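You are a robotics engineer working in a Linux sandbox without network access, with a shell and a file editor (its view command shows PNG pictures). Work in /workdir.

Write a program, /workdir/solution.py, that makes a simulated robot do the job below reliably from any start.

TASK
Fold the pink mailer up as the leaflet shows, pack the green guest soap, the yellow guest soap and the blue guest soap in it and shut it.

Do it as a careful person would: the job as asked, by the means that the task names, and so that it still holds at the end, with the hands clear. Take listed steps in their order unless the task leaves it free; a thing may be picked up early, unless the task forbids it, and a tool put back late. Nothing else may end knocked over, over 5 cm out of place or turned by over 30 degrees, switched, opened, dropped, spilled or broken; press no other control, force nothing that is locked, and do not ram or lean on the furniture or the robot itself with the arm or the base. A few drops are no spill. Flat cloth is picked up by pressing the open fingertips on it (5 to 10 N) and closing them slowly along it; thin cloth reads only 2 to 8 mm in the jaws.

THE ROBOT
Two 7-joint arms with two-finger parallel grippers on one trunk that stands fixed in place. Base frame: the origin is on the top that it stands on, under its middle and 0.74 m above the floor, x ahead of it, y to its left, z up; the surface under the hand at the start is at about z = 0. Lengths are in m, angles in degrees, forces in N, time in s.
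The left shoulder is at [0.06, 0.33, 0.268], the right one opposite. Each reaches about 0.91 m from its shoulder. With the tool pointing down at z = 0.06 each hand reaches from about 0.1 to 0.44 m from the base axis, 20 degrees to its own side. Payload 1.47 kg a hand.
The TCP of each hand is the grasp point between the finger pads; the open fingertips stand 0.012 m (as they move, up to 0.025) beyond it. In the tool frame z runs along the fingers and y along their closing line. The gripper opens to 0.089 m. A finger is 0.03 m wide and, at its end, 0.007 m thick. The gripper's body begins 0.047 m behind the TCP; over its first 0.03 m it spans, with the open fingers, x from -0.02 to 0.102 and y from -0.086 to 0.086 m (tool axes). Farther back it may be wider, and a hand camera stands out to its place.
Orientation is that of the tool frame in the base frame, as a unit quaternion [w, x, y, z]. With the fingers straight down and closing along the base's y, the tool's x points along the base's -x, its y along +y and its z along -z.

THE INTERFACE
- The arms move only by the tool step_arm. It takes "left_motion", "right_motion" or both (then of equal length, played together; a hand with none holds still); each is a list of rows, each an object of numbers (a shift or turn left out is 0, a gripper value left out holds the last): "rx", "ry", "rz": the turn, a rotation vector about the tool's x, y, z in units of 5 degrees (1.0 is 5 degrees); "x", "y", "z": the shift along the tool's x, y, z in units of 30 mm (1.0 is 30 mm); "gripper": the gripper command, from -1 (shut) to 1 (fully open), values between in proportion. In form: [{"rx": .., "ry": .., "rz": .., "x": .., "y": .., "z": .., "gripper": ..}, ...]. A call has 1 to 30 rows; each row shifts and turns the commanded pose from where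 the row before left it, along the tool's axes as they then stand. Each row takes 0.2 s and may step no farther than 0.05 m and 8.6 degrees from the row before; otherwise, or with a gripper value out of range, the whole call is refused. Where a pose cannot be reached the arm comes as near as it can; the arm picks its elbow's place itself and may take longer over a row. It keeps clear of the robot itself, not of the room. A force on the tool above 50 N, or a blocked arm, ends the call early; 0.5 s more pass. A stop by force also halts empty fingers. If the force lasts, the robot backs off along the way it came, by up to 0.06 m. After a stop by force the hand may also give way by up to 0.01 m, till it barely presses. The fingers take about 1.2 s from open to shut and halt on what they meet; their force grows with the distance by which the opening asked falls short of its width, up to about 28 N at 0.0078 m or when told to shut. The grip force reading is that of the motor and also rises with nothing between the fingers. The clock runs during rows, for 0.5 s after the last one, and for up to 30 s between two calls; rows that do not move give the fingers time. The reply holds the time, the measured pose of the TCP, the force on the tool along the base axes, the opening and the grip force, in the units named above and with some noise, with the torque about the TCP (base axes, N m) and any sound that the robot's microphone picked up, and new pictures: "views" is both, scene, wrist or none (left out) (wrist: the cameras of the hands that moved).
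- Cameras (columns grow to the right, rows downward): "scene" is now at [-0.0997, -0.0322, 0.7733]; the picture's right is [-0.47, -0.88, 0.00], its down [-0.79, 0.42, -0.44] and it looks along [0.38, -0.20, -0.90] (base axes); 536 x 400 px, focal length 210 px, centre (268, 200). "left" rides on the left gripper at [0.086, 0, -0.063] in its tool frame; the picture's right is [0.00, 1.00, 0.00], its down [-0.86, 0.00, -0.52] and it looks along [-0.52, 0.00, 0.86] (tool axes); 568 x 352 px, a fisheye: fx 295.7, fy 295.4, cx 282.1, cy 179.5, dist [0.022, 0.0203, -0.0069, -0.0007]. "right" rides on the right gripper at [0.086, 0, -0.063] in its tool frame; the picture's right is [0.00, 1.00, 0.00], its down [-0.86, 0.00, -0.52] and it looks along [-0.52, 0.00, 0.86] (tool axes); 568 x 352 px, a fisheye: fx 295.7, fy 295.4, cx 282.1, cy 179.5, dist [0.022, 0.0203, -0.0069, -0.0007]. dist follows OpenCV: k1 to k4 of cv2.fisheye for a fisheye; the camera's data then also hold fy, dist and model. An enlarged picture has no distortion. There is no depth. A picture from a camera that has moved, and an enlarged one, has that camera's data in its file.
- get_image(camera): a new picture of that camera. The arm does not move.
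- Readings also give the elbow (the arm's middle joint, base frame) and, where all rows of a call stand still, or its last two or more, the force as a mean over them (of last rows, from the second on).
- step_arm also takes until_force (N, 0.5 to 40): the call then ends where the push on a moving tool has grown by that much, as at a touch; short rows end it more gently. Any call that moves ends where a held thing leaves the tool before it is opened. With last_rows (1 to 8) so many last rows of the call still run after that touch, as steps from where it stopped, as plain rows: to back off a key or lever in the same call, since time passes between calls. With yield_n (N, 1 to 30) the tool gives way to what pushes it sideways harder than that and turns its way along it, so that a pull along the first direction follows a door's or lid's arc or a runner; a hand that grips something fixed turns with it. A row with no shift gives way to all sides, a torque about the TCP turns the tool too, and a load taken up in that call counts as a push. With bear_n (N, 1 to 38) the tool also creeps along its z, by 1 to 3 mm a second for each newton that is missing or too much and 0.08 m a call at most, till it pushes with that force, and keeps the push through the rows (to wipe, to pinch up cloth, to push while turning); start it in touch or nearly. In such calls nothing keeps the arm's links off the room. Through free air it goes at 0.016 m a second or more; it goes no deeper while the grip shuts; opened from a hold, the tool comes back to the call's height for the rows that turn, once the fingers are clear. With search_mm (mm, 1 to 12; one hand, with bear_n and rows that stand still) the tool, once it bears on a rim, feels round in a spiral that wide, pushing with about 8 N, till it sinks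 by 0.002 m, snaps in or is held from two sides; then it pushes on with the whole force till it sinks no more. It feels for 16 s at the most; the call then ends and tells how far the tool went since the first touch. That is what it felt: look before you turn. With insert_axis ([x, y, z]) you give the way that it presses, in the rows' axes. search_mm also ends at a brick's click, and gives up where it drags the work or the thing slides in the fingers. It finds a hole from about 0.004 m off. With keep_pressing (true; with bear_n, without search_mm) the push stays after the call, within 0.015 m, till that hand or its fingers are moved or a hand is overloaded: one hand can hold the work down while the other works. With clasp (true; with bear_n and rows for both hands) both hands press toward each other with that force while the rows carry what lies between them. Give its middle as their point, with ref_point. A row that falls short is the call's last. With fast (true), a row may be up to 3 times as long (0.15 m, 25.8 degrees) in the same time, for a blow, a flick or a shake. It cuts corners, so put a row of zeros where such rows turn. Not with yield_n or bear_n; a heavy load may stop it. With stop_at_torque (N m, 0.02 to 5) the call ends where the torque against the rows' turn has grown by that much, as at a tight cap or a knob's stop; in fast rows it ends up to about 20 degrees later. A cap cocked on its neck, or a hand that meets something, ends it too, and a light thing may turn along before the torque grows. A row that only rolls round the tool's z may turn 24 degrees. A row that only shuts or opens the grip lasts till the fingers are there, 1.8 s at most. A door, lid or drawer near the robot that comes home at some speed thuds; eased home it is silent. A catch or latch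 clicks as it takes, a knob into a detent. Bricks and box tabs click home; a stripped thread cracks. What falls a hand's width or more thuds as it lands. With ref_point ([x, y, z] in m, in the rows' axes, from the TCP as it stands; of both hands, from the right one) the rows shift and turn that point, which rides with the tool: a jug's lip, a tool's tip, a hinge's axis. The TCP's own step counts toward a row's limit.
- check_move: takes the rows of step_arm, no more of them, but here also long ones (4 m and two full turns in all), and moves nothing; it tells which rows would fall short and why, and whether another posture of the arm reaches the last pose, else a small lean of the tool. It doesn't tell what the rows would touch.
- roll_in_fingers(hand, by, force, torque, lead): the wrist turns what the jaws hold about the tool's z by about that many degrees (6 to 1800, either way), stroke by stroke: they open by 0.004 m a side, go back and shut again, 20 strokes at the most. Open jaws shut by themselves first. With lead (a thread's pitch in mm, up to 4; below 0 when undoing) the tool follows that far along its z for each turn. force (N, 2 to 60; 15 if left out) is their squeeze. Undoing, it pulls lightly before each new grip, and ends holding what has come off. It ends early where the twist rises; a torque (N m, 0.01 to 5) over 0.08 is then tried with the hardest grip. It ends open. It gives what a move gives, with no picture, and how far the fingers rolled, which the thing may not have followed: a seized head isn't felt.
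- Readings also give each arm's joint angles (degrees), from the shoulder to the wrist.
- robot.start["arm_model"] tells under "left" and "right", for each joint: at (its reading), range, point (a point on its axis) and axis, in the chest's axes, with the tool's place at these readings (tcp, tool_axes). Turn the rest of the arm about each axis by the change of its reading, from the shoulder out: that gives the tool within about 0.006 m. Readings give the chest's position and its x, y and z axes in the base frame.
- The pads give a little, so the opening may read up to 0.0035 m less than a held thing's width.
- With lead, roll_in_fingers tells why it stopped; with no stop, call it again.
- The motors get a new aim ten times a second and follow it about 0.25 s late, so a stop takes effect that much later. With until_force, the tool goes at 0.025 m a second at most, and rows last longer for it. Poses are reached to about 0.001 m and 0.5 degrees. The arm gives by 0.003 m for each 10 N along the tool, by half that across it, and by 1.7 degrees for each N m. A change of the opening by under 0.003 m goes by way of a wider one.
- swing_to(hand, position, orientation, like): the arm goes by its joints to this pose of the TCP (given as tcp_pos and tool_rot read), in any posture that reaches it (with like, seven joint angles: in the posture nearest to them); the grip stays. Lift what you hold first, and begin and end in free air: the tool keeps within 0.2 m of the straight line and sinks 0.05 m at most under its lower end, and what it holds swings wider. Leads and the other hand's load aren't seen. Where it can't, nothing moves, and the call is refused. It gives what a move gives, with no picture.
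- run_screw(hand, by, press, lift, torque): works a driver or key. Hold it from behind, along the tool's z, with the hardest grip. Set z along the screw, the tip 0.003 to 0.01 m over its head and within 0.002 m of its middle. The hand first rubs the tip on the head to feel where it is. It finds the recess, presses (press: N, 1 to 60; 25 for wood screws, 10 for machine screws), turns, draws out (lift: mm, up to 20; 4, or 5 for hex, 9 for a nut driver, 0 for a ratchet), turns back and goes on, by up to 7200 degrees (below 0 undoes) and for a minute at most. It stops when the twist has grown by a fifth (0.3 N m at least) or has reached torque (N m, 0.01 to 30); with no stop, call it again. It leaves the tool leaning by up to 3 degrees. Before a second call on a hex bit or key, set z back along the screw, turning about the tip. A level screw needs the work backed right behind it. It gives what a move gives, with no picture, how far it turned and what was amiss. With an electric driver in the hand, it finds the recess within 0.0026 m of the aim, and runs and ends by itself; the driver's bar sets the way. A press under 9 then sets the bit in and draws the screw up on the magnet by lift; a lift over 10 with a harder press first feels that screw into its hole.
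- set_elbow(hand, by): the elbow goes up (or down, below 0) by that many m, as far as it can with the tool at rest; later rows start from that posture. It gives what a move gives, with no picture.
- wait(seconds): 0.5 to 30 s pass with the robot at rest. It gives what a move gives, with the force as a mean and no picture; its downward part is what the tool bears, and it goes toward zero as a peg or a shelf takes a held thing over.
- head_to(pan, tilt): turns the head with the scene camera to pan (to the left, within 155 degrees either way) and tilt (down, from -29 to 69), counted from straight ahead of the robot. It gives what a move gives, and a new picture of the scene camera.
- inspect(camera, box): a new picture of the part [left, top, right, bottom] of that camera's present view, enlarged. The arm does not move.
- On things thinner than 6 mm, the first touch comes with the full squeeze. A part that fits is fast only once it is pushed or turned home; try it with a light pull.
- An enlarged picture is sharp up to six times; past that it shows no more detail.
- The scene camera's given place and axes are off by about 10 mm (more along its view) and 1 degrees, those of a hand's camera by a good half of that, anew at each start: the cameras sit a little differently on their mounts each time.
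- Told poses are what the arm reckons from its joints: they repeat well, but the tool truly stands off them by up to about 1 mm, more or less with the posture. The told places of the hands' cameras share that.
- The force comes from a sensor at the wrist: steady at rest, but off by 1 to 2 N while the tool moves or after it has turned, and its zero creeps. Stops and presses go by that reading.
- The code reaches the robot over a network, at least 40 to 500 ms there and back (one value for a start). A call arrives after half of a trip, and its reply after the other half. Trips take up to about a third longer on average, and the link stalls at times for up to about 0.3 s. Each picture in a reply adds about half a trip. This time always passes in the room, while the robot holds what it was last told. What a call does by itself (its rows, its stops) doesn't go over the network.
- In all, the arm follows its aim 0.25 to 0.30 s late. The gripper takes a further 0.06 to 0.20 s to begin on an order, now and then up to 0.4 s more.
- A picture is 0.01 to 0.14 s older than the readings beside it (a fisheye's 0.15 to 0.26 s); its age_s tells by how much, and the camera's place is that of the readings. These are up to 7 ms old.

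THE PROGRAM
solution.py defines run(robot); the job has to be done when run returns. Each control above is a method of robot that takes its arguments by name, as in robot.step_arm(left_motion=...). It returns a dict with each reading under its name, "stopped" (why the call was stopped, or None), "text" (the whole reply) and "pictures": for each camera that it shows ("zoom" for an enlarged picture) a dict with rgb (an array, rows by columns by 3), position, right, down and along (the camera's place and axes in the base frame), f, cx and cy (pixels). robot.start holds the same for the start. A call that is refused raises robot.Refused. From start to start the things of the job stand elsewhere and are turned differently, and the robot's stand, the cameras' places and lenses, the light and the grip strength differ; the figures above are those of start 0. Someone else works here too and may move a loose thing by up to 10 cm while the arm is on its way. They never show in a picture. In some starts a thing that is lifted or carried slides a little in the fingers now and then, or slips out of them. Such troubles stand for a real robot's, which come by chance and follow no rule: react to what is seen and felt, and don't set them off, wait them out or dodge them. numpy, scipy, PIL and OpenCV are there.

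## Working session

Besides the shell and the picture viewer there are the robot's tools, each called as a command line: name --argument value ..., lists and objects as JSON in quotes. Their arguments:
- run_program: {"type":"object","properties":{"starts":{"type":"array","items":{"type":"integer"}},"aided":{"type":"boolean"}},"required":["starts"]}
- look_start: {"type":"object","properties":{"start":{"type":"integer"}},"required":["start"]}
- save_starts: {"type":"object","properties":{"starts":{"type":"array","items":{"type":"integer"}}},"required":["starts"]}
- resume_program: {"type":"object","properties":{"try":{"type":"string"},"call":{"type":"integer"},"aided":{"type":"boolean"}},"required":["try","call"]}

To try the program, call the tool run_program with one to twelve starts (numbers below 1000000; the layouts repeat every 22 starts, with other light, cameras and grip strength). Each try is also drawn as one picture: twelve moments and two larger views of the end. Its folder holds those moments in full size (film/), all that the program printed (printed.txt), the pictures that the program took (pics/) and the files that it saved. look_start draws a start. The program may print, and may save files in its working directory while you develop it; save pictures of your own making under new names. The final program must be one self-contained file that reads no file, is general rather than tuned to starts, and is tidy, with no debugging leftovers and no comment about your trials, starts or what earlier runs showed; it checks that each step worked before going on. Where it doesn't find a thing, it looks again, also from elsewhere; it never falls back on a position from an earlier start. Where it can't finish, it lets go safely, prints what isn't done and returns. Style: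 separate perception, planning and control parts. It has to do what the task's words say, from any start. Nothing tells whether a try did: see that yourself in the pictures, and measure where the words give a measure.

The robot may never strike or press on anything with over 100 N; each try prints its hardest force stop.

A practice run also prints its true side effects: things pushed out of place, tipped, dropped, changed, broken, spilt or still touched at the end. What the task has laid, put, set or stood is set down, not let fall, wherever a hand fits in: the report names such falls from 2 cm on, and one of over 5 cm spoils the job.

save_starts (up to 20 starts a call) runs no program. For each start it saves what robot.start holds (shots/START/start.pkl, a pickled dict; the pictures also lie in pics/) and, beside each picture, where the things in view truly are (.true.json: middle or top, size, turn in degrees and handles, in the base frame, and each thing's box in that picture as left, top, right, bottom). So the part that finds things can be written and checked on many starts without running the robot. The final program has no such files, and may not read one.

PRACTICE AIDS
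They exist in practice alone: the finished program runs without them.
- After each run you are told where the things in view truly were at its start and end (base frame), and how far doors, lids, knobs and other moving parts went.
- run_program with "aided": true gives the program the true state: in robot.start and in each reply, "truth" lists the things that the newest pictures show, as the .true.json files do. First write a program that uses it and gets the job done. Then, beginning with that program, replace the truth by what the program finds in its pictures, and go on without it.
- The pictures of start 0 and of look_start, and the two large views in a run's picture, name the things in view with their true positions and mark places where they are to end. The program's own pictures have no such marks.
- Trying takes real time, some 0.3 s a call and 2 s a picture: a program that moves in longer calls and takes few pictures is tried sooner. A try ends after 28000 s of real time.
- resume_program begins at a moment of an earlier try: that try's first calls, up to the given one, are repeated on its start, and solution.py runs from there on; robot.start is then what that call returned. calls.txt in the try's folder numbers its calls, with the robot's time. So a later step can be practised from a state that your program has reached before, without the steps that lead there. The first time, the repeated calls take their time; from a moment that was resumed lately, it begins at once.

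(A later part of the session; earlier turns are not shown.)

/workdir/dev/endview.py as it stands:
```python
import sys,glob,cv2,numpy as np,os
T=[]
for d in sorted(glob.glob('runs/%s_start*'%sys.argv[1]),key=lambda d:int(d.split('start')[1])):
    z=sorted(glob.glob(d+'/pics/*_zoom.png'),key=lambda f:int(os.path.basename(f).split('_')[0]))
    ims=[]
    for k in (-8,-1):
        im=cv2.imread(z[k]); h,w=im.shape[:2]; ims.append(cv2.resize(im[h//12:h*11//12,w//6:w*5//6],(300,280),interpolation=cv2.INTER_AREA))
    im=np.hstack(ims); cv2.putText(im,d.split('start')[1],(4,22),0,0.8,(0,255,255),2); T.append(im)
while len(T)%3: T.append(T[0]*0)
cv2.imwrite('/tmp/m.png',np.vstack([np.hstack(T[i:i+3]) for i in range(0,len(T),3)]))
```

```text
truly, parts that move: pink mailer left lid wing turns from 90 (shut) to 0 (open) degrees: 0 at the start, 0 to 162.2 on the way, 93.7 at the end; pink mailer tuck flap turns from 90 (shut) to 0 (open) degrees: -0 at the start, -0.3 to 115.6 on the way, 86.6 at the end; pink mailer lid turns from 90 (shut) to 0 (open) degrees: -0 at the start, -0 to 93 on the way, 92.7 at the end; pink mailer left back ear turns from 90 (shut) to 0 (open) degrees: 0 at the start, -27.6 to 166.3 on the way, 89.4 at the end; pink mailer back wall turns from 90 (shut) to 0 (open) degrees: -0 at the start, -0 to 147.4 on the way, 89.7 at the end; pink mailer left outer wall turns from 90 (shut) to 0 (open) degrees: -0 at the start, -0 to 90.5 on the way, 89.5 at the end; pink mailer right lid wing turns from 90 (shut) to 0 (open) degrees: 0 at the start, 0 to 163.8 on the way, 95.7 at the end; pink mailer left wall top turns from 90 (shut) to 0 (open) degrees: -0 at the start, -0.3 to 90.4 on the way, 87.1 at the end
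park one: the fingers did not close on the soap
press lid: stopped in row 7 (right hand): the force on the tool passed its limit at 50 N (the readings are from after the stop); the commanded pose is now the measured one
press lid: stopped in row 6 (right hand): the force on the tool passed its limit at 50 N (the readings are from after the stop); the commanded pose is now the measured one
press lid: stopped in row 6 (right hand): the force on the tool passed its limit at 50 N (the readings are from after the stop); the commanded pose is now the measured one
The mailer is folded, packed and shut.

start 69: the program ran to its end; ended at 2515 s after 1070 calls; force stops 0; side effects: none; picture: runs/115_start69/film.png
truly, at the start (base frame, m): pink mailer middle [0.146, 0.171, 0.002], turned 92.0 degrees; green guest soap middle [0.164, -0.28, 0.01], turned -13.0 degrees; pink mailer inside top [0.142, 0.171, 0.003], turned 92.0 degrees; yellow guest soap middle [0.148, -0.144, 0.01], turned 175.0 degrees; blue guest soap middle [0.097, 0.501, 0.01], turned -23.0 degrees; pink mailer left front ear middle [0.228, 0.052, 0.002], turned to -0.0 degrees (shut 90.0, open 0.0); pink mailer front wall middle [0.224, 0.174, 0.002], turned to 0.0 degrees (shut 90.0, open 0.0); pink mailer left outer wall middle [0.151, 0.041, 0.002], turned to -0.0 degrees (shut 90.0, open 0.0); pink mailer left wall top middle [0.153, 0.011, 0.002], turned to -0.0 degrees (shut 90.0, open 0.0); pink mailer right front ear middle [0.217, 0.296, 0.002], turned to -0.0 degrees (shut 90.0, open 0.0); pink mailer left inner wall middle [0.154, -0.018, 0.002], turned to 0.0 degrees (shut 90.0, open 0.0); pink mailer right outer wall middle [0.14, 0.301, 0.002], turned to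 -0.0 degrees (shut 90.0, open 0.0)
truly, at the end (base frame, m): pink mailer middle [0.267, 0.149, 0.002], turned -89.0 degrees; pink mailer left wall top middle [0.265, 0.25, 0.055], turned to 85.8 degrees (shut 90.0, open 0.0); pink mailer lid middle [0.267, 0.149, 0.053], turned to 90.8 degrees (shut 90.0, open 0.0); pink mailer left lid wing middle [0.265, 0.241, 0.033], turned to 91.2 degrees (shut 90.0, open 0.0); pink mailer left inner wall middle [0.265, 0.246, 0.029], turned to 93.4 degrees (shut 90.0, open 0.0); pink mailer left outer wall middle [0.265, 0.253, 0.028], turned to 89.5 degrees (shut 90.0, open 0.0); pink mailer back wall middle [0.318, 0.15, 0.028], turned to 91.4 degrees (shut 90.0, open 0.0); pink mailer tuck flap middle [0.218, 0.148, 0.027], turned to 88.7 degrees (shut 90.0, open 0.0); pink mailer front wall middle [0.214, 0.148, 0.028], turned to 88.3 degrees (shut 90.0, open 0.0); pink mailer right wall top middle [0.269, 0.049, 0.055], turned to 86.5 degrees (shut 90.0, open 0.0); pink mailer right lid wing middle [0.269, 0.059, 0.034], turned to 96.3 degrees (shut 90.0, open 0.0); pink mailer right inner wall middle [0.269, 0.053, 0.029], turned to 92.7 degrees (shut 90.0, open 0.0); pink mailer right outer wall middle [0.269, 0.046, 0.028], turned to 89.5 degrees (shut 90.0, open 0.0); pink mailer right front ear middle [0.239, 0.049, 0.027], turned to 89.6 degrees (shut 90.0, open 0.0)
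truly, parts that move: pink mailer left front ear turns from 90 (shut) to 0 (open) degrees: -0 at the start, -27.5 to 172 on the way, 89.4 at the end; pink mailer front wall turns from 90 (shut) to 0 (open) degrees: 0 at the start, 0 to 146.1 on the way, 88.3 at the end; pink mailer left outer wall turns from 90 (shut) to 0 (open) degrees: -0 at the start, -0 to 90.8 on the way, 89.5 at the end; pink mailer left wall top turns from 90 (shut) to 0 (open) degrees: -0 at the start, -0 to 95.4 on the way, 85.8 at the end; pink mailer right front ear turns from 90 (shut) to 0 (open) degrees: -0 at the start, -27.5 to 169.8 on the way, 89.6 at the end; pink mailer left inner wall turns from 90 (shut) to 0 (open) degrees: 0 at the start, 0 to 108.4 on the way, 93.4 at the end; pink mailer right outer wall turns from 90 (shut) to 0 (open) degrees: -0 at the start, -0 to 90.8 on the way, 89.5 at the end; pink mailer right wall top turns from 90 (shut) to 0 (open) degrees: 0 at the start, -0.4 to 91.3 on the way, 86.5 at the end
park one: a pose is out of reach
park one: a pose is out of reach
park one: a pose is out of reach
withdraw: a pose is out of reach
park one: a pose is out of reach
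park one: a pose is out of reach
park one: a pose is out of reach
park one: a pose is out of reach
park one: a pose is out of reach
withdraw: a pose is out of reach
withdraw: a pose is out of reach
park one: a pose is out of reach
The mailer is folded, packed and shut.

start 70: the program ran to its end; ended at 1975 s after 819 calls; force stops 0; side effects: none; picture: runs/115_start70/film.png
truly, at the start (base frame, m): pink mailer middle [0.107, 0.146, 0.002], turned -87.0 degrees; green guest soap middle [0.26, 0.403, 0.01], turned -145.0 degrees; pink mailer inside top [0.111, 0.146, 0.003], turned -87.0 degrees; yellow guest soap middle [0.159, 0.479, 0.01], turned 163.0 degrees; blue guest soap middle [0.11, -0.174, 0.01], turned -45.0 degrees; mailer leaflet middle [0.484, 0.214, 0.133], turned -82.0 degrees; pink mailer right lid wing middle [0.268, 0.044, 0.002], turned to 0.0 degrees (shut 90.0, open 0.0); pink mailer tuck flap middle [0.334, 0.159, 0.002], turned to -0.0 degrees (shut 90.0, open 0.0); pink mailer lid middle [0.261, 0.155, 0.002], turned to -0.0 degrees (shut 90.0, open 0.0); pink mailer right back ear middle [0.19, 0.028, 0.002], turned to 0.0 degrees (shut 90.0, open 0.0); pink mailer back wall middle [0.185, 0.151, 0.002], turned to -0.0 degrees (shut 90.0, open 0.0); pink mailer left lid wing middle [0.255, 0.266, 0.002], turned to 0.0 degrees (shut 90.0, open 0.0); pink mailer right wall top middle [0.116, -0.013, 0.002], turned to 0.0 degrees (shut 90.0, open 0.0); pink mailer right outer wall middle [0.114, 0.016, 0.002], turned to -0.0 degrees (shut 90.0, open 0.0); pink mailer right inner wall middle [0.117, -0.042, 0.002], turned to 0.0 degrees (shut 90.0, open 0.0)
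truly, at the end (base frame, m): pink mailer middle [0.286, 0.148, 0.002], turned -89.0 degrees; pink mailer left wall top middle [0.284, 0.248, 0.055], turned to 85.4 degrees (shut 90.0, open 0.0); pink mailer lid middle [0.286, 0.148, 0.053], turned to 90.3 degrees (shut 90.0, open 0.0); pink mailer left lid wing middle [0.284, 0.238, 0.034], turned to 95.6 degrees (shut 90.0, open 0.0); mailer leaflet middle [0.484, 0.214, 0.133], turned -82.0 degrees; pink mailer left inner wall middle [0.284, 0.244, 0.029], turned to 93.8 degrees (shut 90.0, open 0.0); pink mailer left outer wall middle [0.284, 0.251, 0.028], turned to 89.5 degrees (shut 90.0, open 0.0); pink mailer back wall middle [0.337, 0.148, 0.028], turned to 91.4 degrees (shut 90.0, open 0.0); pink mailer tuck flap middle [0.237, 0.147, 0.028], turned to 89.3 degrees (shut 90.0, open 0.0); pink mailer front wall middle [0.234, 0.147, 0.028], turned to 89.0 degrees (shut 90.0, open 0.0); pink mailer right wall top middle [0.287, 0.047, 0.055], turned to 86.3 degrees (shut 90.0, open 0.0); pink mailer right lid wing middle [0.287, 0.057, 0.034], turned to 93.6 degrees (shut 90.0, open 0.0); pink mailer right inner wall middle [0.287, 0.051, 0.029], turned to 92.9 degrees (shut 90.0, open 0.0); pink mailer right outer wall middle [0.287, 0.044, 0.028], turned to 89.5 degrees (shut 90.0, open 0.0); pink mailer right front ear middle [0.258, 0.047, 0.027], turned to 89.5 degrees (shut 90.0, open 0.0); coffee soap bar middle [0.378, 0.53, 0.029], turned -92.0 degrees
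truly, parts that move: pink mailer right lid wing turns from 90 (shut) to 0 (open) degrees: 0 at the start, 0 to 162.3 on the way, 93.6 at the end; pink mailer tuck flap turns from 90 (shut) to 0 (open) degrees: -0 at the start, -0.2 to 116.6 on the way, 89.3 at the end; pink mailer lid turns from 90 (shut) to 0 (open) degrees: -0 at the start, -0 to 90.3 on the way, 90.3 at the end; pink mailer right back ear turns from 90 (shut) to 0 (open) degrees: 0 at the start, -23.3 to 167.1 on the way, 89.4 at the end; pink mailer back wall turns from 90 (shut) to 0 (open) degrees: -0 at the start, -0 to 146 on the way, 91.4 at the end; pink mailer left lid wing turns from 90 (shut) to 0 (open) degrees: 0 at the start, 0 to 163.5 on the way, 95.6 at the end; pink mailer right wall top turns from 90 (shut) to 0 (open) degrees: 0 at the start, -0.5 to 97.9 on the way, 86.3 at the end; pink mailer right outer wall turns from 90 (shut) to 0 (open) degrees: -0 at the start, -0.1 to 90.8 on the way, 89.5 at the end
The mailer is folded, packed and shut.

start 71: the program ran to its end; ended at 2345 s after 920 calls; force stops 0; side effects: none; picture: runs/115_start71/film.png
truly, at the start (base frame, m): pink mailer middle [0.141, -0.133, 0.002], turned 71.0 degrees; green guest soap middle [0.072, -0.49, 0.01], turned -75.0 degrees; pink mailer inside top [0.137, -0.131, 0.003], turned 71.0 degrees; yellow guest soap middle [0.227, -0.483, 0.01], turned -163.0 degrees; blue guest soap middle [0.11, 0.125, 0.01], turned -66.0 degrees; coffee soap bar middle [-0.128, -0.58, 0.029], turned 88.0 degrees; pink mailer right front ear middle [0.252, -0.041, 0.002], turned to -0.0 degrees (shut 90.0, open 0.0); pink mailer right inner wall middle [0.201, 0.046, 0.002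], turned to -0.0 degrees (shut 90.0, open 0.0); pink mailer right wall top middle [0.192, 0.019, 0.002], turned to -0.0 degrees (shut 90.0, open 0.0); pink mailer right outer wall middle [0.182, -0.009, 0.002], turned to -0.0 degrees (shut 90.0, open 0.0); pink mailer front wall middle [0.215, -0.157, 0.002], turned to 0.0 degrees (shut 90.0, open 0.0)
truly, at the end (base frame, m): pink mailer middle [0.255, 0.055, 0.002], turned -90.0 degrees; green guest soap middle [0.263, 0.056, 0.013], turned 180.0 degrees; pink mailer inside top [0.259, 0.055, 0.003], turned -90.0 degrees; yellow guest soap middle [0.172, -0.409, 0.023], turned 177.0 degrees; blue guest soap middle [0.239, 0.345, 0.01], turned 5.0 degrees; pink mailer tuck flap middle [0.306, 0.055, 0.177], turned to 0.4 degrees (shut 90.0, open 0.0); pink mailer left lid wing middle [0.309, 0.166, 0.105], turned to 0.2 degrees (shut 90.0, open 0.0); pink mailer right lid wing middle [0.308, -0.056, 0.105], turned to 0.0 degrees (shut 90.0, open 0.0); pink mailer lid middle [0.308, 0.055, 0.104], turned to 6.1 degrees (shut 90.0, open 0.0); pink mailer left wall top middle [0.255, 0.155, 0.055], turned to 86.1 degrees (shut 90.0, open 0.0); pink mailer left outer wall middle [0.255, 0.159, 0.028], turned to 89.4 degrees (shut 90.0, open 0.0); pink mailer left inner wall middle [0.255, 0.152, 0.029], turned to 93.1 degrees (shut 90.0, open 0.0); pink mailer right wall top middle [0.255, -0.045, 0.055], turned to 86.3 degrees (shut 90.0, open 0.0); pink mailer back wall middle [0.308, 0.055, 0.028], turned to 85.9 degrees (shut 90.0, open 0.0); pink mailer right outer wall middle [0.255, -0.048, 0.028], turned to 89.5 degrees (shut 90.0, open 0.0); pink mailer right inner wall middle [0.255, -0.041, 0.029], turned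 to 92.9 degrees (shut 90.0, open 0.0)
truly, parts that move: pink mailer right front ear turns from 90 (shut) to 0 (open) degrees: -0 at the start, -27.1 to 169.9 on the way, 90 at the end; pink mailer right inner wall turns from 90 (shut) to 0 (open) degrees: -0 at the start, -0 to 109.2 on the way, 92.9 at the end; pink mailer right wall top turns from 90 (shut) to 0 (open) degrees: -0 at the start, -0 to 97.6 on the way, 86.3 at the end; pink mailer right outer wall turns from 90 (shut) to 0 (open) degrees: -0 at the start, -0.4 to 90.8 on the way, 89.5 at the end; pink mailer front wall turns from 90 (shut) to 0 (open) degrees: 0 at the start, 0 to 145.8 on the way, 89.5 at the end; pink mailer left front ear turns from 90 (shut) to 0 (open) degrees: -0 at the start, -27.1 to 170.7 on the way, 89.4 at the end; pink mailer left outer wall turns from 90 (shut) to 0 (open) degrees: -0 at the start, -0 to 90.8 on the way, 89.4 at the end; pink mailer left wall top turns from 90 (shut) to 0 (open) degrees: -0 at the start, -0.4 to 92.8 on the way, 86.1 at the end
pack one: the fingers did not close on the soap
pack one: the yellow soap is no longer where it was
pack one: the yellow soap is no longer where it was
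pack one: the yellow soap is no longer where it was
pack one: the yellow soap is no longer where it was
pack one: the yellow soap is no longer where it was
pack one: the yellow soap is no longer where it was
pack one: the yellow soap is no longer where it was
pack one: the yellow soap is no longer where it was
pack one: the yellow soap is no longer where it was
pack one: the yellow soap is no longer where it was
pack one: the yellow soap is no longer where it was
pack one: the yellow soap is no longer where it was
pack one: the yellow soap is no longer where it was
Not done, nor anything after it: packing the soaps: yellow, blue.

start 72: the program ran to its end; ended at 2117 s after 888 calls; force stops 3, the hardest at 50 N; side effects: none; picture: runs/115_start72/film.png
truly, at the start (base frame, m): pink mailer middle [0.114, 0.103, 0.002], turned -91.0 degrees; green guest soap middle [0.22, 0.372, 0.01], turned -147.0 degrees; pink mailer inside top [0.118, 0.103, 0.003], turned -91.0 degrees; yellow guest soap middle [0.107, 0.474, 0.01], turned -109.0 degrees; blue guest soap middle [0.333, -0.16, 0.01], turned 132.0 degrees; mailer leaflet middle [0.476, 0.197, 0.133], turned -96.0 degrees; pink mailer tuck flap middle [0.341, 0.1, 0.002], turned to -0.0 degrees (shut 90.0, open 0.0); pink mailer lid middle [0.268, 0.101, 0.002], turned to -0.0 degrees (shut 90.0, open 0.0); pink mailer right lid wing middle [0.267, -0.01, 0.002], turned to 0.0 degrees (shut 90.0, open 0.0); pink mailer left lid wing middle [0.271, 0.212, 0.002], turned to 0.0 degrees (shut 90.0, open 0.0); pink mailer back wall middle [0.192, 0.102, 0.002], turned to -0.0 degrees (shut 90.0, open 0.0); pink mailer right back ear middle [0.188, -0.02, 0.002], turned to 0.0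 degrees (shut 90.0, open 0.0); pink mailer left back ear middle [0.192, 0.224, 0.002], turned to 0.0 degrees (shut 90.0, open 0.0); pink mailer right outer wall middle [0.112, -0.027, 0.002], turned to -0.0 degrees (shut 90.0, open 0.0); pink mailer right wall top middle [0.111, -0.057, 0.002], turned to 0.0 degrees (shut 90.0, open 0.0); pink mailer right inner wall middle [0.111, -0.086, 0.002], turned to 0.0 degrees (shut 90.0, open 0.0)
truly, at the end (base frame, m): pink mailer middle [0.289, 0.154, 0.002], turned -88.0 degrees; pink mailer left wall top middle [0.286, 0.255, 0.055], turned to 83.9 degrees (shut 90.0, open 0.0); pink mailer lid middle [0.29, 0.154, 0.053], turned to 91.7 degrees (shut 90.0, open 0.0); pink mailer left lid wing middle [0.287, 0.245, 0.034], turned to 94.9 degrees (shut 90.0, open 0.0); mailer leaflet middle [0.476, 0.197, 0.133], turned -96.0 degrees; pink mailer left inner wall middle [0.286, 0.251, 0.03], turned to 95.3 degrees (shut 90.0, open 0.0); pink mailer left outer wall middle [0.286, 0.258, 0.028], turned to 89.5 degrees (shut 90.0, open 0.0); pink mailer back wall middle [0.34, 0.156, 0.028], turned to 90.5 degrees (shut 90.0, open 0.0); pink mailer tuck flap middle [0.24, 0.153, 0.027], turned to 87.7 degrees (shut 90.0, open 0.0); pink mailer front wall middle [0.236, 0.153, 0.028], turned to 88.3 degrees (shut 90.0, open 0.0); pink mailer right wall top middle [0.292, 0.054, 0.055], turned to 87.3 degrees (shut 90.0, open 0.0); pink mailer right lid wing middle [0.293, 0.063, 0.033], turned to 91.5 degrees (shut 90.0, open 0.0); pink mailer right inner wall middle [0.292, 0.058, 0.029], turned to 91.9 degrees (shut 90.0, open 0.0); pink mailer right outer wall middle [0.292, 0.051, 0.028], turned to 89.5 degrees (shut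 90.0, open 0.0); pink mailer right front ear middle [0.262, 0.054, 0.027], turned to 89.7 degrees (shut 90.0, open 0.0); coffee soap bar middle [0.378, 0.53, 0.029], turned -92.0 degrees
truly, parts that move: pink mailer tuck flap turns from 90 (shut) to 0 (open) degrees: -0 at the start, -0.4 to 115.6 on the way, 87.7 at the end; pink mailer lid turns from 90 (shut) to 0 (open) degrees: -0 at the start, -0 to 92.1 on the way, 91.7 at the end; pink mailer right lid wing turns from 90 (shut) to 0 (open) degrees: 0 at the start, 0 to 164.9 on the way, 91.5 at the end; pink mailer left lid wing turns from 90 (shut) to 0 (open) degrees: 0 at the start, 0 to 162.8 on the way, 94.9 at the end; pink mailer back wall turns from 90 (shut) to 0 (open) degrees: -0 at the start, -0 to 146.9 on the way, 90.5 at the end; pink mailer right back ear turns from 90 (shut) to 0 (open) degrees: 0 at the start, -25.7 to 164 on the way, 89.4 at the end; pink mailer left back ear turns from 90 (shut) to 0 (open) degrees: 0 at the start, -25.7 to 169.6 on the way, 89.9 at the end; pink mailer right outer wall turns from 90 (shut) to 0 (open) degrees: -0 at the start, -0 to 90.6 on the way, 89.5 at the end
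press lid: stopped in row 7 (left hand): the force on the tool passed its limit at 50 N (the readings are from after the stop); the commanded pose is now the measured one
press lid: stopped in row 6 (left hand): the force on the tool passed its limit at 50 N (the readings are from after the stop); the commanded pose is now the measured one
press lid: stopped in row 21 (right hand): the force on the tool passed its limit at 50 N (the readings are from after the stop); the commanded pose is now the measured one
The mailer is folded, packed and shut.

start 73: the program ran to its end; ended at 2251 s after 947 calls; force stops 0; side effects: none; picture: runs/115_start73/film.png
truly, at the start (base frame, m): pink mailer middle [0.164, -0.118, 0.002], turned 110.0 degrees; green guest soap middle [0.057, -0.512, 0.01], turned 124.0 degrees; pink mailer inside top [0.16, -0.12, 0.003], turned 110.0 degrees; yellow guest soap middle [0.176, -0.514, 0.01], turned -63.0 degrees; blue guest soap middle [0.002, 0.12, 0.01], turned -82.0 degrees; pink mailer front wall middle [0.237, -0.092, 0.002], turned to 0.0 degrees (shut 90.0, open 0.0); pink mailer left front ear middle [0.277, -0.207, 0.002], turned to -0.0 degrees (shut 90.0, open 0.0); coffee soap bar middle [-0.078, -0.53, 0.029], turned 88.0 degrees; pink mailer right front ear middle [0.194, 0.023, 0.002], turned to -0.0 degrees (shut 90.0, open 0.0); pink mailer left outer wall middle [0.208, -0.241, 0.002], turned to -0.0 degrees (shut 90.0, open 0.0); pink mailer left wall top middle [0.218, -0.269, 0.002], turned to -0.0 degrees (shut 90.0, open 0.0); pink mailer left inner wall middle [0.228, -0.296, 0.002], turned to 0.0 degrees (shut 90.0, open 0.0); pink mailer right outer wall middle [0.12, 0.004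, 0.002], turned to -0.0 degrees (shut 90.0, open 0.0)
truly, at the end (base frame, m): pink mailer middle [0.287, -0.147, 0.002], turned -91.0 degrees; pink mailer right wall top middle [0.285, -0.247, 0.055], turned to 85.2 degrees (shut 90.0, open 0.0); pink mailer lid middle [0.287, -0.147, 0.053], turned to 90.2 degrees (shut 90.0, open 0.0); pink mailer right lid wing middle [0.285, -0.237, 0.034], turned to 96.4 degrees (shut 90.0, open 0.0); pink mailer right inner wall middle [0.285, -0.243, 0.029], turned to 94.0 degrees (shut 90.0, open 0.0); pink mailer right outer wall middle [0.285, -0.25, 0.028], turned to 89.5 degrees (shut 90.0, open 0.0); pink mailer back wall middle [0.337, -0.148, 0.028], turned to 91.4 degrees (shut 90.0, open 0.0); pink mailer tuck flap middle [0.238, -0.146, 0.029], turned to 89.4 degrees (shut 90.0, open 0.0); pink mailer front wall middle [0.234, -0.146, 0.028], turned to 88.8 degrees (shut 90.0, open 0.0); pink mailer left wall top middle [0.288, -0.047, 0.055], turned to 87.5 degrees (shut 90.0, open 0.0); pink mailer left lid wing middle [0.288, -0.055, 0.034], turned to 91.2 degrees (shut 90.0, open 0.0); pink mailer left inner wall middle [0.288, -0.051, 0.029], turned to 91.7 degrees (shut 90.0, open 0.0); pink mailer left outer wall middle [0.288, -0.043, 0.028], turned to 89.5 degrees (shut 90.0, open 0.0); pink mailer left front ear middle [0.259, -0.046, 0.027], turned to 89.7 degrees (shut 90.0, open 0.0)
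truly, parts that move: pink mailer front wall turns from 90 (shut) to 0 (open) degrees: 0 at the start, 0 to 145.3 on the way, 88.8 at the end; pink mailer left front ear turns from 90 (shut) to 0 (open) degrees: -0 at the start, -25.5 to 171.7 on the way, 89.7 at the end; pink mailer right front ear turns from 90 (shut) to 0 (open) degrees: -0 at the start, -25.5 to 170.6 on the way, 89.9 at the end; pink mailer left outer wall turns from 90 (shut) to 0 (open) degrees: -0 at the start, -0 to 90.8 on the way, 89.5 at the end; pink mailer left wall top turns from 90 (shut) to 0 (open) degrees: -0 at the start, -0.4 to 98.3 on the way, 87.5 at the end; pink mailer left inner wall turns from 90 (shut) to 0 (open) degrees: 0 at the start, 0 to 108.4 on the way, 91.7 at the end; pink mailer right outer wall turns from 90 (shut) to 0 (open) degrees: -0 at the start, -0 to 90.6 on the way, 89.5 at the end; pink mailer left back ear turns from 90 (shut) to 0 (open) degrees: 0 at the start, -26.2 to 164.7 on the way, 89.4 at the end
The mailer is folded, packed and shut.

start 74: the program ran to its end; ended at 2327 s after 931 calls; force stops 2, the hardest at 50 N; side effects: none; picture: runs/115_start74/film.png
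truly, at the start (base frame, m): pink mailer middle [0.124, 0.061, 0.002], turned -96.0 degrees; green guest soap middle [0.289, 0.354, 0.01], turned 83.0 degrees; pink mailer inside top [0.128, 0.06, 0.003], turned -96.0 degrees; yellow guest soap middle [0.207, 0.347, 0.01], turned 97.0 degrees; blue guest soap middle [0.171, -0.202, 0.01], turned -1.0 degrees; coffee soap bar middle [0.378, 0.43, 0.029], turned -92.0 degrees; mailer leaflet middle [0.491, -0.082, 0.133], turned -93.0 degrees; pink mailer tuck flap middle [0.35, 0.036, 0.002], turned to -0.0 degrees (shut 90.0, open 0.0); pink mailer left inner wall middle [0.145, 0.249, 0.002], turned to 0.0 degrees (shut 90.0, open 0.0); pink mailer lid middle [0.278, 0.044, 0.002], turned to -0.0 degrees (shut 90.0, open 0.0); pink mailer left lid wing middle [0.291, 0.155, 0.002], turned to 0.0 degrees (shut 90.0, open 0.0); pink mailer left wall top middle [0.142, 0.22, 0.002], turned to -0.0 degrees (shut 90.0, open 0.0); pink mailer left back ear middle [0.214, 0.174, 0.002], turned to 0.0 degrees (shut 90.0, open 0.0); pink mailer right lid wing middle [0.267, -0.066, 0.002], turned to 0.0 degrees (shut 90.0, open 0.0); pink mailer back wall middle [0.202, 0.052, 0.002], turned to -0.0 degrees (shut 90.0, open 0.0); pink mailer left outer wall middle [0.138, 0.19, 0.002], turned to -0.0 degrees (shut 90.0, open 0.0)
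truly, at the end (base frame, m): pink mailer middle [0.286, 0.146, 0.002], turned -89.0 degrees; pink mailer left wall top middle [0.285, 0.246, 0.055], turned to 83.0 degrees (shut 90.0, open 0.0); pink mailer lid middle [0.286, 0.146, 0.053], turned to 89.9 degrees (shut 90.0, open 0.0); pink mailer left lid wing middle [0.285, 0.236, 0.034], turned to 95.5 degrees (shut 90.0, open 0.0); pink mailer left inner wall middle [0.285, 0.242, 0.03], turned to 96.2 degrees (shut 90.0, open 0.0); pink mailer left outer wall middle [0.285, 0.249, 0.028], turned to 89.5 degrees (shut 90.0, open 0.0); pink mailer back wall middle [0.337, 0.146, 0.028], turned to 91.4 degrees (shut 90.0, open 0.0); pink mailer tuck flap middle [0.237, 0.145, 0.029], turned to 89.6 degrees (shut 90.0, open 0.0); pink mailer front wall middle [0.234, 0.145, 0.028], turned to 88.8 degrees (shut 90.0, open 0.0); pink mailer right wall top middle [0.287, 0.045, 0.055], turned to 86.3 degrees (shut 90.0, open 0.0); mailer leaflet middle [0.491, -0.082, 0.133], turned -93.0 degrees; pink mailer right lid wing middle [0.287, 0.055, 0.034], turned to 92.9 degrees (shut 90.0, open 0.0); pink mailer right inner wall middle [0.287, 0.049, 0.029], turned to 92.9 degrees (shut 90.0, open 0.0); coffee soap bar middle [0.378, 0.43, 0.029], turned -92.0 degrees; pink mailer right outer wall middle [0.287, 0.042, 0.028], turned to 89.5 degrees (shut 90.0, open 0.0); pink mailer right front ear middle [0.258, 0.045, 0.027], turned to 89.7 degrees (shut 90.0, open 0.0)
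truly, parts that move: pink mailer tuck flap turns from 90 (shut) to 0 (open) degrees: -0 at the start, -0.3 to 114.8 on the way, 89.6 at the end; pink mailer left inner wall turns from 90 (shut) to 0 (open) degrees: 0 at the start, 0 to 109.3 on the way, 96.2 at the end; pink mailer lid turns from 90 (shut) to 0 (open) degrees: -0 at the start, -0 to 90 on the way, 89.9 at the end; pink mailer left lid wing turns from 90 (shut) to 0 (open) degrees: 0 at the start, 0 to 162.8 on the way, 95.5 at the end; pink mailer left wall top turns from 90 (shut) to 0 (open) degrees: -0 at the start, -0 to 95.4 on the way, 83 at the end; pink mailer left back ear turns from 90 (shut) to 0 (open) degrees: 0 at the start, -24 to 169.2 on the way, 89.8 at the end; pink mailer right lid wing turns from 90 (shut) to 0 (open) degrees: 0 at the start, 0 to 163.4 on the way, 92.9 at the end; pink mailer back wall turns from 90 (shut) to 0 (open) degrees: -0 at the start, -0 to 146.2 on the way, 91.4 at the end
lift front: stopped in row 5 (right hand): the force on the tool passed its limit at 50 N (the readings are from after the stop); the commanded pose is now the measured one
lock side: stopped in row 11 (left hand): the force on the tool passed its limit at 50 N (the readings are from after the stop); the commanded pose is now the measured one
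pack one: the fingers did not close on the soap
The mailer is folded, packed and shut.

start 75: the program ran to its end; ended at 2004 s after 876 calls; force stops 0; side effects: none; picture: runs/115_start75/film.png
truly, at the start (base frame, m): pink mailer middle [0.11, 0.151, 0.002], turned -95.0 degrees; green guest soap middle [0.214, 0.475, 0.01], turned -135.0 degrees; pink mailer inside top [0.114, 0.15, 0.003], turned -95.0 degrees; yellow guest soap middle [0.058, 0.537, 0.01], turned -12.0 degrees; blue guest soap middle [0.22, -0.076, 0.01], turned -143.0 degrees; mailer leaflet middle [0.456, 0.052, 0.133], turned -100.0 degrees; pink mailer tuck flap middle [0.336, 0.13, 0.002], turned to -0.0 degrees (shut 90.0, open 0.0); pink mailer right lid wing middle [0.254, 0.026, 0.002], turned to 0.0 degrees (shut 90.0, open 0.0); pink mailer lid middle [0.264, 0.136, 0.002], turned to -0.0 degrees (shut 90.0, open 0.0); pink mailer right back ear middle [0.175, 0.022, 0.002], turned to 0.0 degrees (shut 90.0, open 0.0); pink mailer left lid wing middle [0.275, 0.247, 0.002], turned to 0.0 degrees (shut 90.0, open 0.0); pink mailer back wall middle [0.188, 0.143, 0.002], turned to -0.0 degrees (shut 90.0, open 0.0); pink mailer right outer wall middle [0.098, 0.021, 0.002], turned to -0.0 degrees (shut 90.0, open 0.0); pink mailer left back ear middle [0.198, 0.265, 0.002], turned to 0.0 degrees (shut 90.0, open 0.0)
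truly, at the end (base frame, m): pink mailer middle [0.286, 0.148, 0.002], turned -90.0 degrees; pink mailer left wall top middle [0.285, 0.248, 0.055], turned to 85.3 degrees (shut 90.0, open 0.0); pink mailer lid middle [0.286, 0.148, 0.053], turned to 90.0 degrees (shut 90.0, open 0.0); pink mailer left lid wing middle [0.285, 0.239, 0.034], turned to 94.4 degrees (shut 90.0, open 0.0); pink mailer left inner wall middle [0.285, 0.245, 0.029], turned to 93.9 degrees (shut 90.0, open 0.0); pink mailer left outer wall middle [0.285, 0.252, 0.028], turned to 89.5 degrees (shut 90.0, open 0.0); pink mailer back wall middle [0.337, 0.149, 0.028], turned to 91.4 degrees (shut 90.0, open 0.0); pink mailer tuck flap middle [0.237, 0.148, 0.029], turned to 89.6 degrees (shut 90.0, open 0.0); pink mailer front wall middle [0.234, 0.148, 0.028], turned to 88.8 degrees (shut 90.0, open 0.0); pink mailer right wall top middle [0.287, 0.048, 0.055], turned to 86.5 degrees (shut 90.0, open 0.0); mailer leaflet middle [0.456, 0.052, 0.133], turned -100.0 degrees; pink mailer right lid wing middle [0.287, 0.058, 0.034], turned to 94.0 degrees (shut 90.0, open 0.0); pink mailer right inner wall middle [0.287, 0.052, 0.029], turned to 92.7 degrees (shut 90.0, open 0.0); pink mailer right outer wall middle [0.287, 0.045, 0.028], turned to 89.5 degrees (shut 90.0, open 0.0); pink mailer right front ear middle [0.257, 0.048, 0.027], turned to 89.8 degrees (shut 90.0, open 0.0); coffee soap bar middle [0.378, 0.53, 0.029], turned -92.0 degrees
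truly, parts that move: pink mailer tuck flap turns from 90 (shut) to 0 (open) degrees: -0 at the start, -0.2 to 114.6 on the way, 89.6 at the end; pink mailer right lid wing turns from 90 (shut) to 0 (open) degrees: 0 at the start, 0 to 162.1 on the way, 94 at the end; pink mailer lid turns from 90 (shut) to 0 (open) degrees: -0 at the start, -0 to 90 on the way, 90 at the end; pink mailer right back ear turns from 90 (shut) to 0 (open) degrees: 0 at the start, -22.5 to 165.1 on the way, 89.4 at the end; pink mailer left lid wing turns from 90 (shut) to 0 (open) degrees: 0 at the start, 0 to 161.5 on the way, 94.4 at the end; pink mailer back wall turns from 90 (shut) to 0 (open) degrees: -0 at the start, -0 to 145.7 on the way, 91.4 at the end; pink mailer right outer wall turns from 90 (shut) to 0 (open) degrees: -0 at the start, -0 to 90.5 on the way, 89.5 at the end; pink mailer left back ear turns from 90 (shut) to 0 (open) degrees: 0 at the start, -22.5 to 169.1 on the way, 89.4 at the end
pack one: stopped in row 21 (left hand): the held thing left the tool; the commanded pose is now the measured one
The mailer is folded, packed and shut.

start 76: the program ran to its end; ended at 2166 s after 847 calls; force stops 0; side effects: none; picture: runs/115_start76/film.png
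truly, at the start (base frame, m): pink mailer middle [0.134, -0.137, 0.002], turned -95.0 degrees; green guest soap middle [0.299, 0.117, 0.01], turned -168.0 degrees; pink mailer inside top [0.138, -0.137, 0.003], turned -95.0 degrees; yellow guest soap middle [0.096, 0.17, 0.01], turned -83.0 degrees; blue guest soap middle [0.257, -0.416, 0.01], turned -81.0 degrees; mailer leaflet middle [0.491, -0.228, 0.133], turned -89.0 degrees; pink mailer tuck flap middle [0.361, -0.156, 0.002], turned to -0.0 degrees (shut 90.0, open 0.0); pink mailer left lid wing middle [0.299, -0.04, 0.002], turned to 0.0 degrees (shut 90.0, open 0.0); pink mailer lid middle [0.288, -0.15, 0.002], turned to -0.0 degrees (shut 90.0, open 0.0); pink mailer left back ear middle [0.221, -0.022, 0.002], turned to 0.0 degrees (shut 90.0, open 0.0); coffee soap bar middle [0.378, 0.23, 0.029], turned -92.0 degrees; pink mailer back wall middle [0.212, -0.144, 0.002], turned to -0.0 degrees (shut 90.0, open 0.0); pink mailer right lid wing middle [0.279, -0.261, 0.002], turned to 0.0 degrees (shut 90.0, open 0.0); pink mailer left outer wall middle [0.146, -0.007, 0.002], turned to -0.0 degrees (shut 90.0, open 0.0); pink mailer left wall top middle [0.148, 0.022, 0.002], turned to -0.0 degrees (shut 90.0, open 0.0); pink mailer left inner wall middle [0.151, 0.051, 0.002], turned to 0.0 degrees (shut 90.0, open 0.0)
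truly, at the end (base frame, m): pink mailer middle [0.287, -0.146, 0.002], turned -90.0 degrees; pink mailer right wall top middle [0.287, -0.246, 0.055], turned to 83.2 degrees (shut 90.0, open 0.0); pink mailer lid middle [0.287, -0.146, 0.053], turned to 89.9 degrees (shut 90.0, open 0.0); pink mailer right lid wing middle [0.287, -0.235, 0.034], turned to 96.4 degrees (shut 90.0, open 0.0); pink mailer right inner wall middle [0.287, -0.242, 0.03], turned to 95.9 degrees (shut 90.0, open 0.0); pink mailer right outer wall middle [0.287, -0.249, 0.028], turned to 89.5 degrees (shut 90.0, open 0.0); mailer leaflet middle [0.491, -0.228, 0.133], turned -89.0 degrees; coffee soap bar middle [0.378, 0.23, 0.029], turned -92.0 degrees; pink mailer back wall middle [0.337, -0.145, 0.028], turned to 91.4 degrees (shut 90.0, open 0.0); pink mailer tuck flap middle [0.238, -0.146, 0.029], turned to 89.6 degrees (shut 90.0, open 0.0); pink mailer front wall middle [0.235, -0.146, 0.028], turned to 89.0 degrees (shut 90.0, open 0.0); pink mailer left wall top middle [0.286, -0.045, 0.055], turned to 87.6 degrees (shut 90.0, open 0.0); pink mailer left lid wing middle [0.286, -0.055, 0.034], turned to 94.0 degrees (shut 90.0, open 0.0); pink mailer left inner wall middle [0.286, -0.049, 0.029], turned to 91.6 degrees (shut 90.0, open 0.0); pink mailer left outer wall middle [0.286, -0.042, 0.028], turned to 89.5 degrees (shut 90.0, open 0.0); pink mailer left front ear middle [0.257, -0.046, 0.027], turned to 89.8 degrees (shut 90.0, open 0.0)
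truly, parts that move: pink mailer tuck flap turns from 90 (shut) to 0 (open) degrees: -0 at the start, -0.2 to 115.4 on the way, 89.6 at the end; pink mailer left lid wing turns from 90 (shut) to 0 (open) degrees: 0 at the start, 0 to 163.2 on the way, 94 at the end; pink mailer lid turns from 90 (shut) to 0 (open) degrees: -0 at the start, -0 to 90 on the way, 89.9 at the end; pink mailer left back ear turns from 90 (shut) to 0 (open) degrees: 0 at the start, -22 to 164.7 on the way, 89.4 at the end; pink mailer back wall turns from 90 (shut) to 0 (open) degrees: -0 at the start, -0 to 145.5 on the way, 91.4 at the end; pink mailer right lid wing turns from 90 (shut) to 0 (open) degrees: 0 at the start, 0 to 164.6 on the way, 96.4 at the end; pink mailer left outer wall turns from 90 (shut) to 0 (open) degrees: -0 at the start, -0.1 to 90.5 on the way, 89.5 at the end; pink mailer left wall top turns from 90 (shut) to 0 (open) degrees: -0 at the start, -0.5 to 97.7 on the way, 87.6 at the end
The mailer is folded, packed and shut.

start 77: the program ran to its end; ended at 2020 s after 901 calls; force stops 1, the hardest at 50 N; side effects: none; picture: runs/115_start77/film.png
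truly, at the start (base frame, m): pink mailer middle [0.153, -0.144, 0.002], turned -93.0 degrees; green guest soap middle [0.267, 0.063, 0.01], turned -88.0 degrees; pink mailer inside top [0.157, -0.144, 0.003], turned -93.0 degrees; yellow guest soap middle [0.094, 0.178, 0.01], turned 68.0 degrees; blue guest soap middle [0.196, -0.431, 0.01], turned -133.0 degrees; mailer leaflet middle [0.501, -0.133, 0.133], turned -91.0 degrees; pink mailer left lid wing middle [0.314, -0.041, 0.002], turned to 0.0 degrees (shut 90.0, open 0.0); pink mailer tuck flap middle [0.38, -0.155, 0.002], turned to -0.0 degrees (shut 90.0, open 0.0); pink mailer lid middle [0.308, -0.152, 0.002], turned to -0.0 degrees (shut 90.0, open 0.0); pink mailer left back ear middle [0.236, -0.026, 0.002], turned to 0.0 degrees (shut 90.0, open 0.0); pink mailer right lid wing middle [0.303, -0.263, 0.002], turned to 0.0 degrees (shut 90.0, open 0.0); pink mailer back wall middle [0.232, -0.148, 0.002], turned to -0.0 degrees (shut 90.0, open 0.0); pink mailer right back ear middle [0.224, -0.27, 0.002], turned to 0.0 degrees (shut 90.0, open 0.0); pink mailer right inner wall middle [0.144, -0.332, 0.002], turned to 0.0 degrees (shut 90.0, open 0.0); pink mailer left outer wall middle [0.16, -0.014, 0.002], turned to -0.0 degrees (shut 90.0, open 0.0); pink mailer left wall top middle [0.162, 0.016, 0.002], turned to -0.0 degrees (shut 90.0, open 0.0)
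truly, at the end (base frame, m): pink mailer middle [0.286, -0.147, 0.002], turned -90.0 degrees; pink mailer right wall top middle [0.287, -0.247, 0.055], turned to 87.3 degrees (shut 90.0, open 0.0); pink mailer lid middle [0.286, -0.147, 0.053], turned to 90.9 degrees (shut 90.0, open 0.0); pink mailer right lid wing middle [0.287, -0.237, 0.033], turned to 94.6 degrees (shut 90.0, open 0.0); pink mailer right inner wall middle [0.287, -0.243, 0.029], turned to 91.9 degrees (shut 90.0, open 0.0); pink mailer right outer wall middle [0.287, -0.25, 0.028], turned to 89.5 degrees (shut 90.0, open 0.0); coffee soap bar middle [0.378, 0.23, 0.029], turned -92.0 degrees; pink mailer back wall middle [0.337, -0.146, 0.028], turned to 91.4 degrees (shut 90.0, open 0.0); pink mailer tuck flap middle [0.237, -0.147, 0.027], turned to 88.6 degrees (shut 90.0, open 0.0); pink mailer front wall middle [0.234, -0.147, 0.028], turned to 89.0 degrees (shut 90.0, open 0.0); mailer leaflet middle [0.501, -0.133, 0.133], turned -91.0 degrees; pink mailer left wall top middle [0.286, -0.046, 0.055], turned to 86.4 degrees (shut 90.0, open 0.0); pink mailer left lid wing middle [0.286, -0.055, 0.033], turned to 90.6 degrees (shut 90.0, open 0.0); pink mailer left inner wall middle [0.286, -0.05, 0.029], turned to 92.8 degrees (shut 90.0, open 0.0); pink mailer left outer wall middle [0.286, -0.043, 0.028], turned to 89.5 degrees (shut 90.0, open 0.0); pink mailer left front ear middle [0.256, -0.047, 0.027], turned to 89.9 degrees (shut 90.0, open 0.0)
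truly, parts that move: pink mailer left lid wing turns from 90 (shut) to 0 (open) degrees: 0 at the start, 0 to 161.6 on the way, 90.6 at the end; pink mailer tuck flap turns from 90 (shut) to 0 (open) degrees: -0 at the start, -0.2 to 118.5 on the way, 88.6 at the end; pink mailer lid turns from 90 (shut) to 0 (open) degrees: -0 at the start, -0 to 91 on the way, 90.9 at the end; pink mailer left back ear turns from 90 (shut) to 0 (open) degrees: 0 at the start, -22.6 to 167 on the way, 89.4 at the end; pink mailer right lid wing turns from 90 (shut) to 0 (open) degrees: 0 at the start, 0 to 162 on the way, 94.6 at the end; pink mailer back wall turns from 90 (shut) to 0 (open) degrees: -0 at the start, -0 to 145.8 on the way, 91.4 at the end; pink mailer right back ear turns from 90 (shut) to 0 (open) degrees: 0 at the start, -10.3 to 169.3 on the way, 89.4 at the end; pink mailer right inner wall turns from 90 (shut) to 0 (open) degrees: 0 at the start, 0 to 109 on the way, 91.9 at the end
park one: the fingers did not close on the soap
fold back: stopped in row 3 (left hand): the force on the tool passed its limit at 50 N (the readings are from after the stop); the commanded pose is now the measured one
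The mailer is folded, packed and shut.
```

```bash
cd /workdir && cmp solution.py <(cat keep/src_114/*.py) && python3 dev/endview.py 115
python3 - <<'EOF'
import cv2; im = cv2.imread('/tmp/m.png'); print(im.shape); cv2.imwrite('/tmp/m.png', cv2.resize(im, None, fx=.7, fy=.7, interpolation=cv2.INTER_AREA))
EOF
```

```text
(1120, 1800, 3)
```

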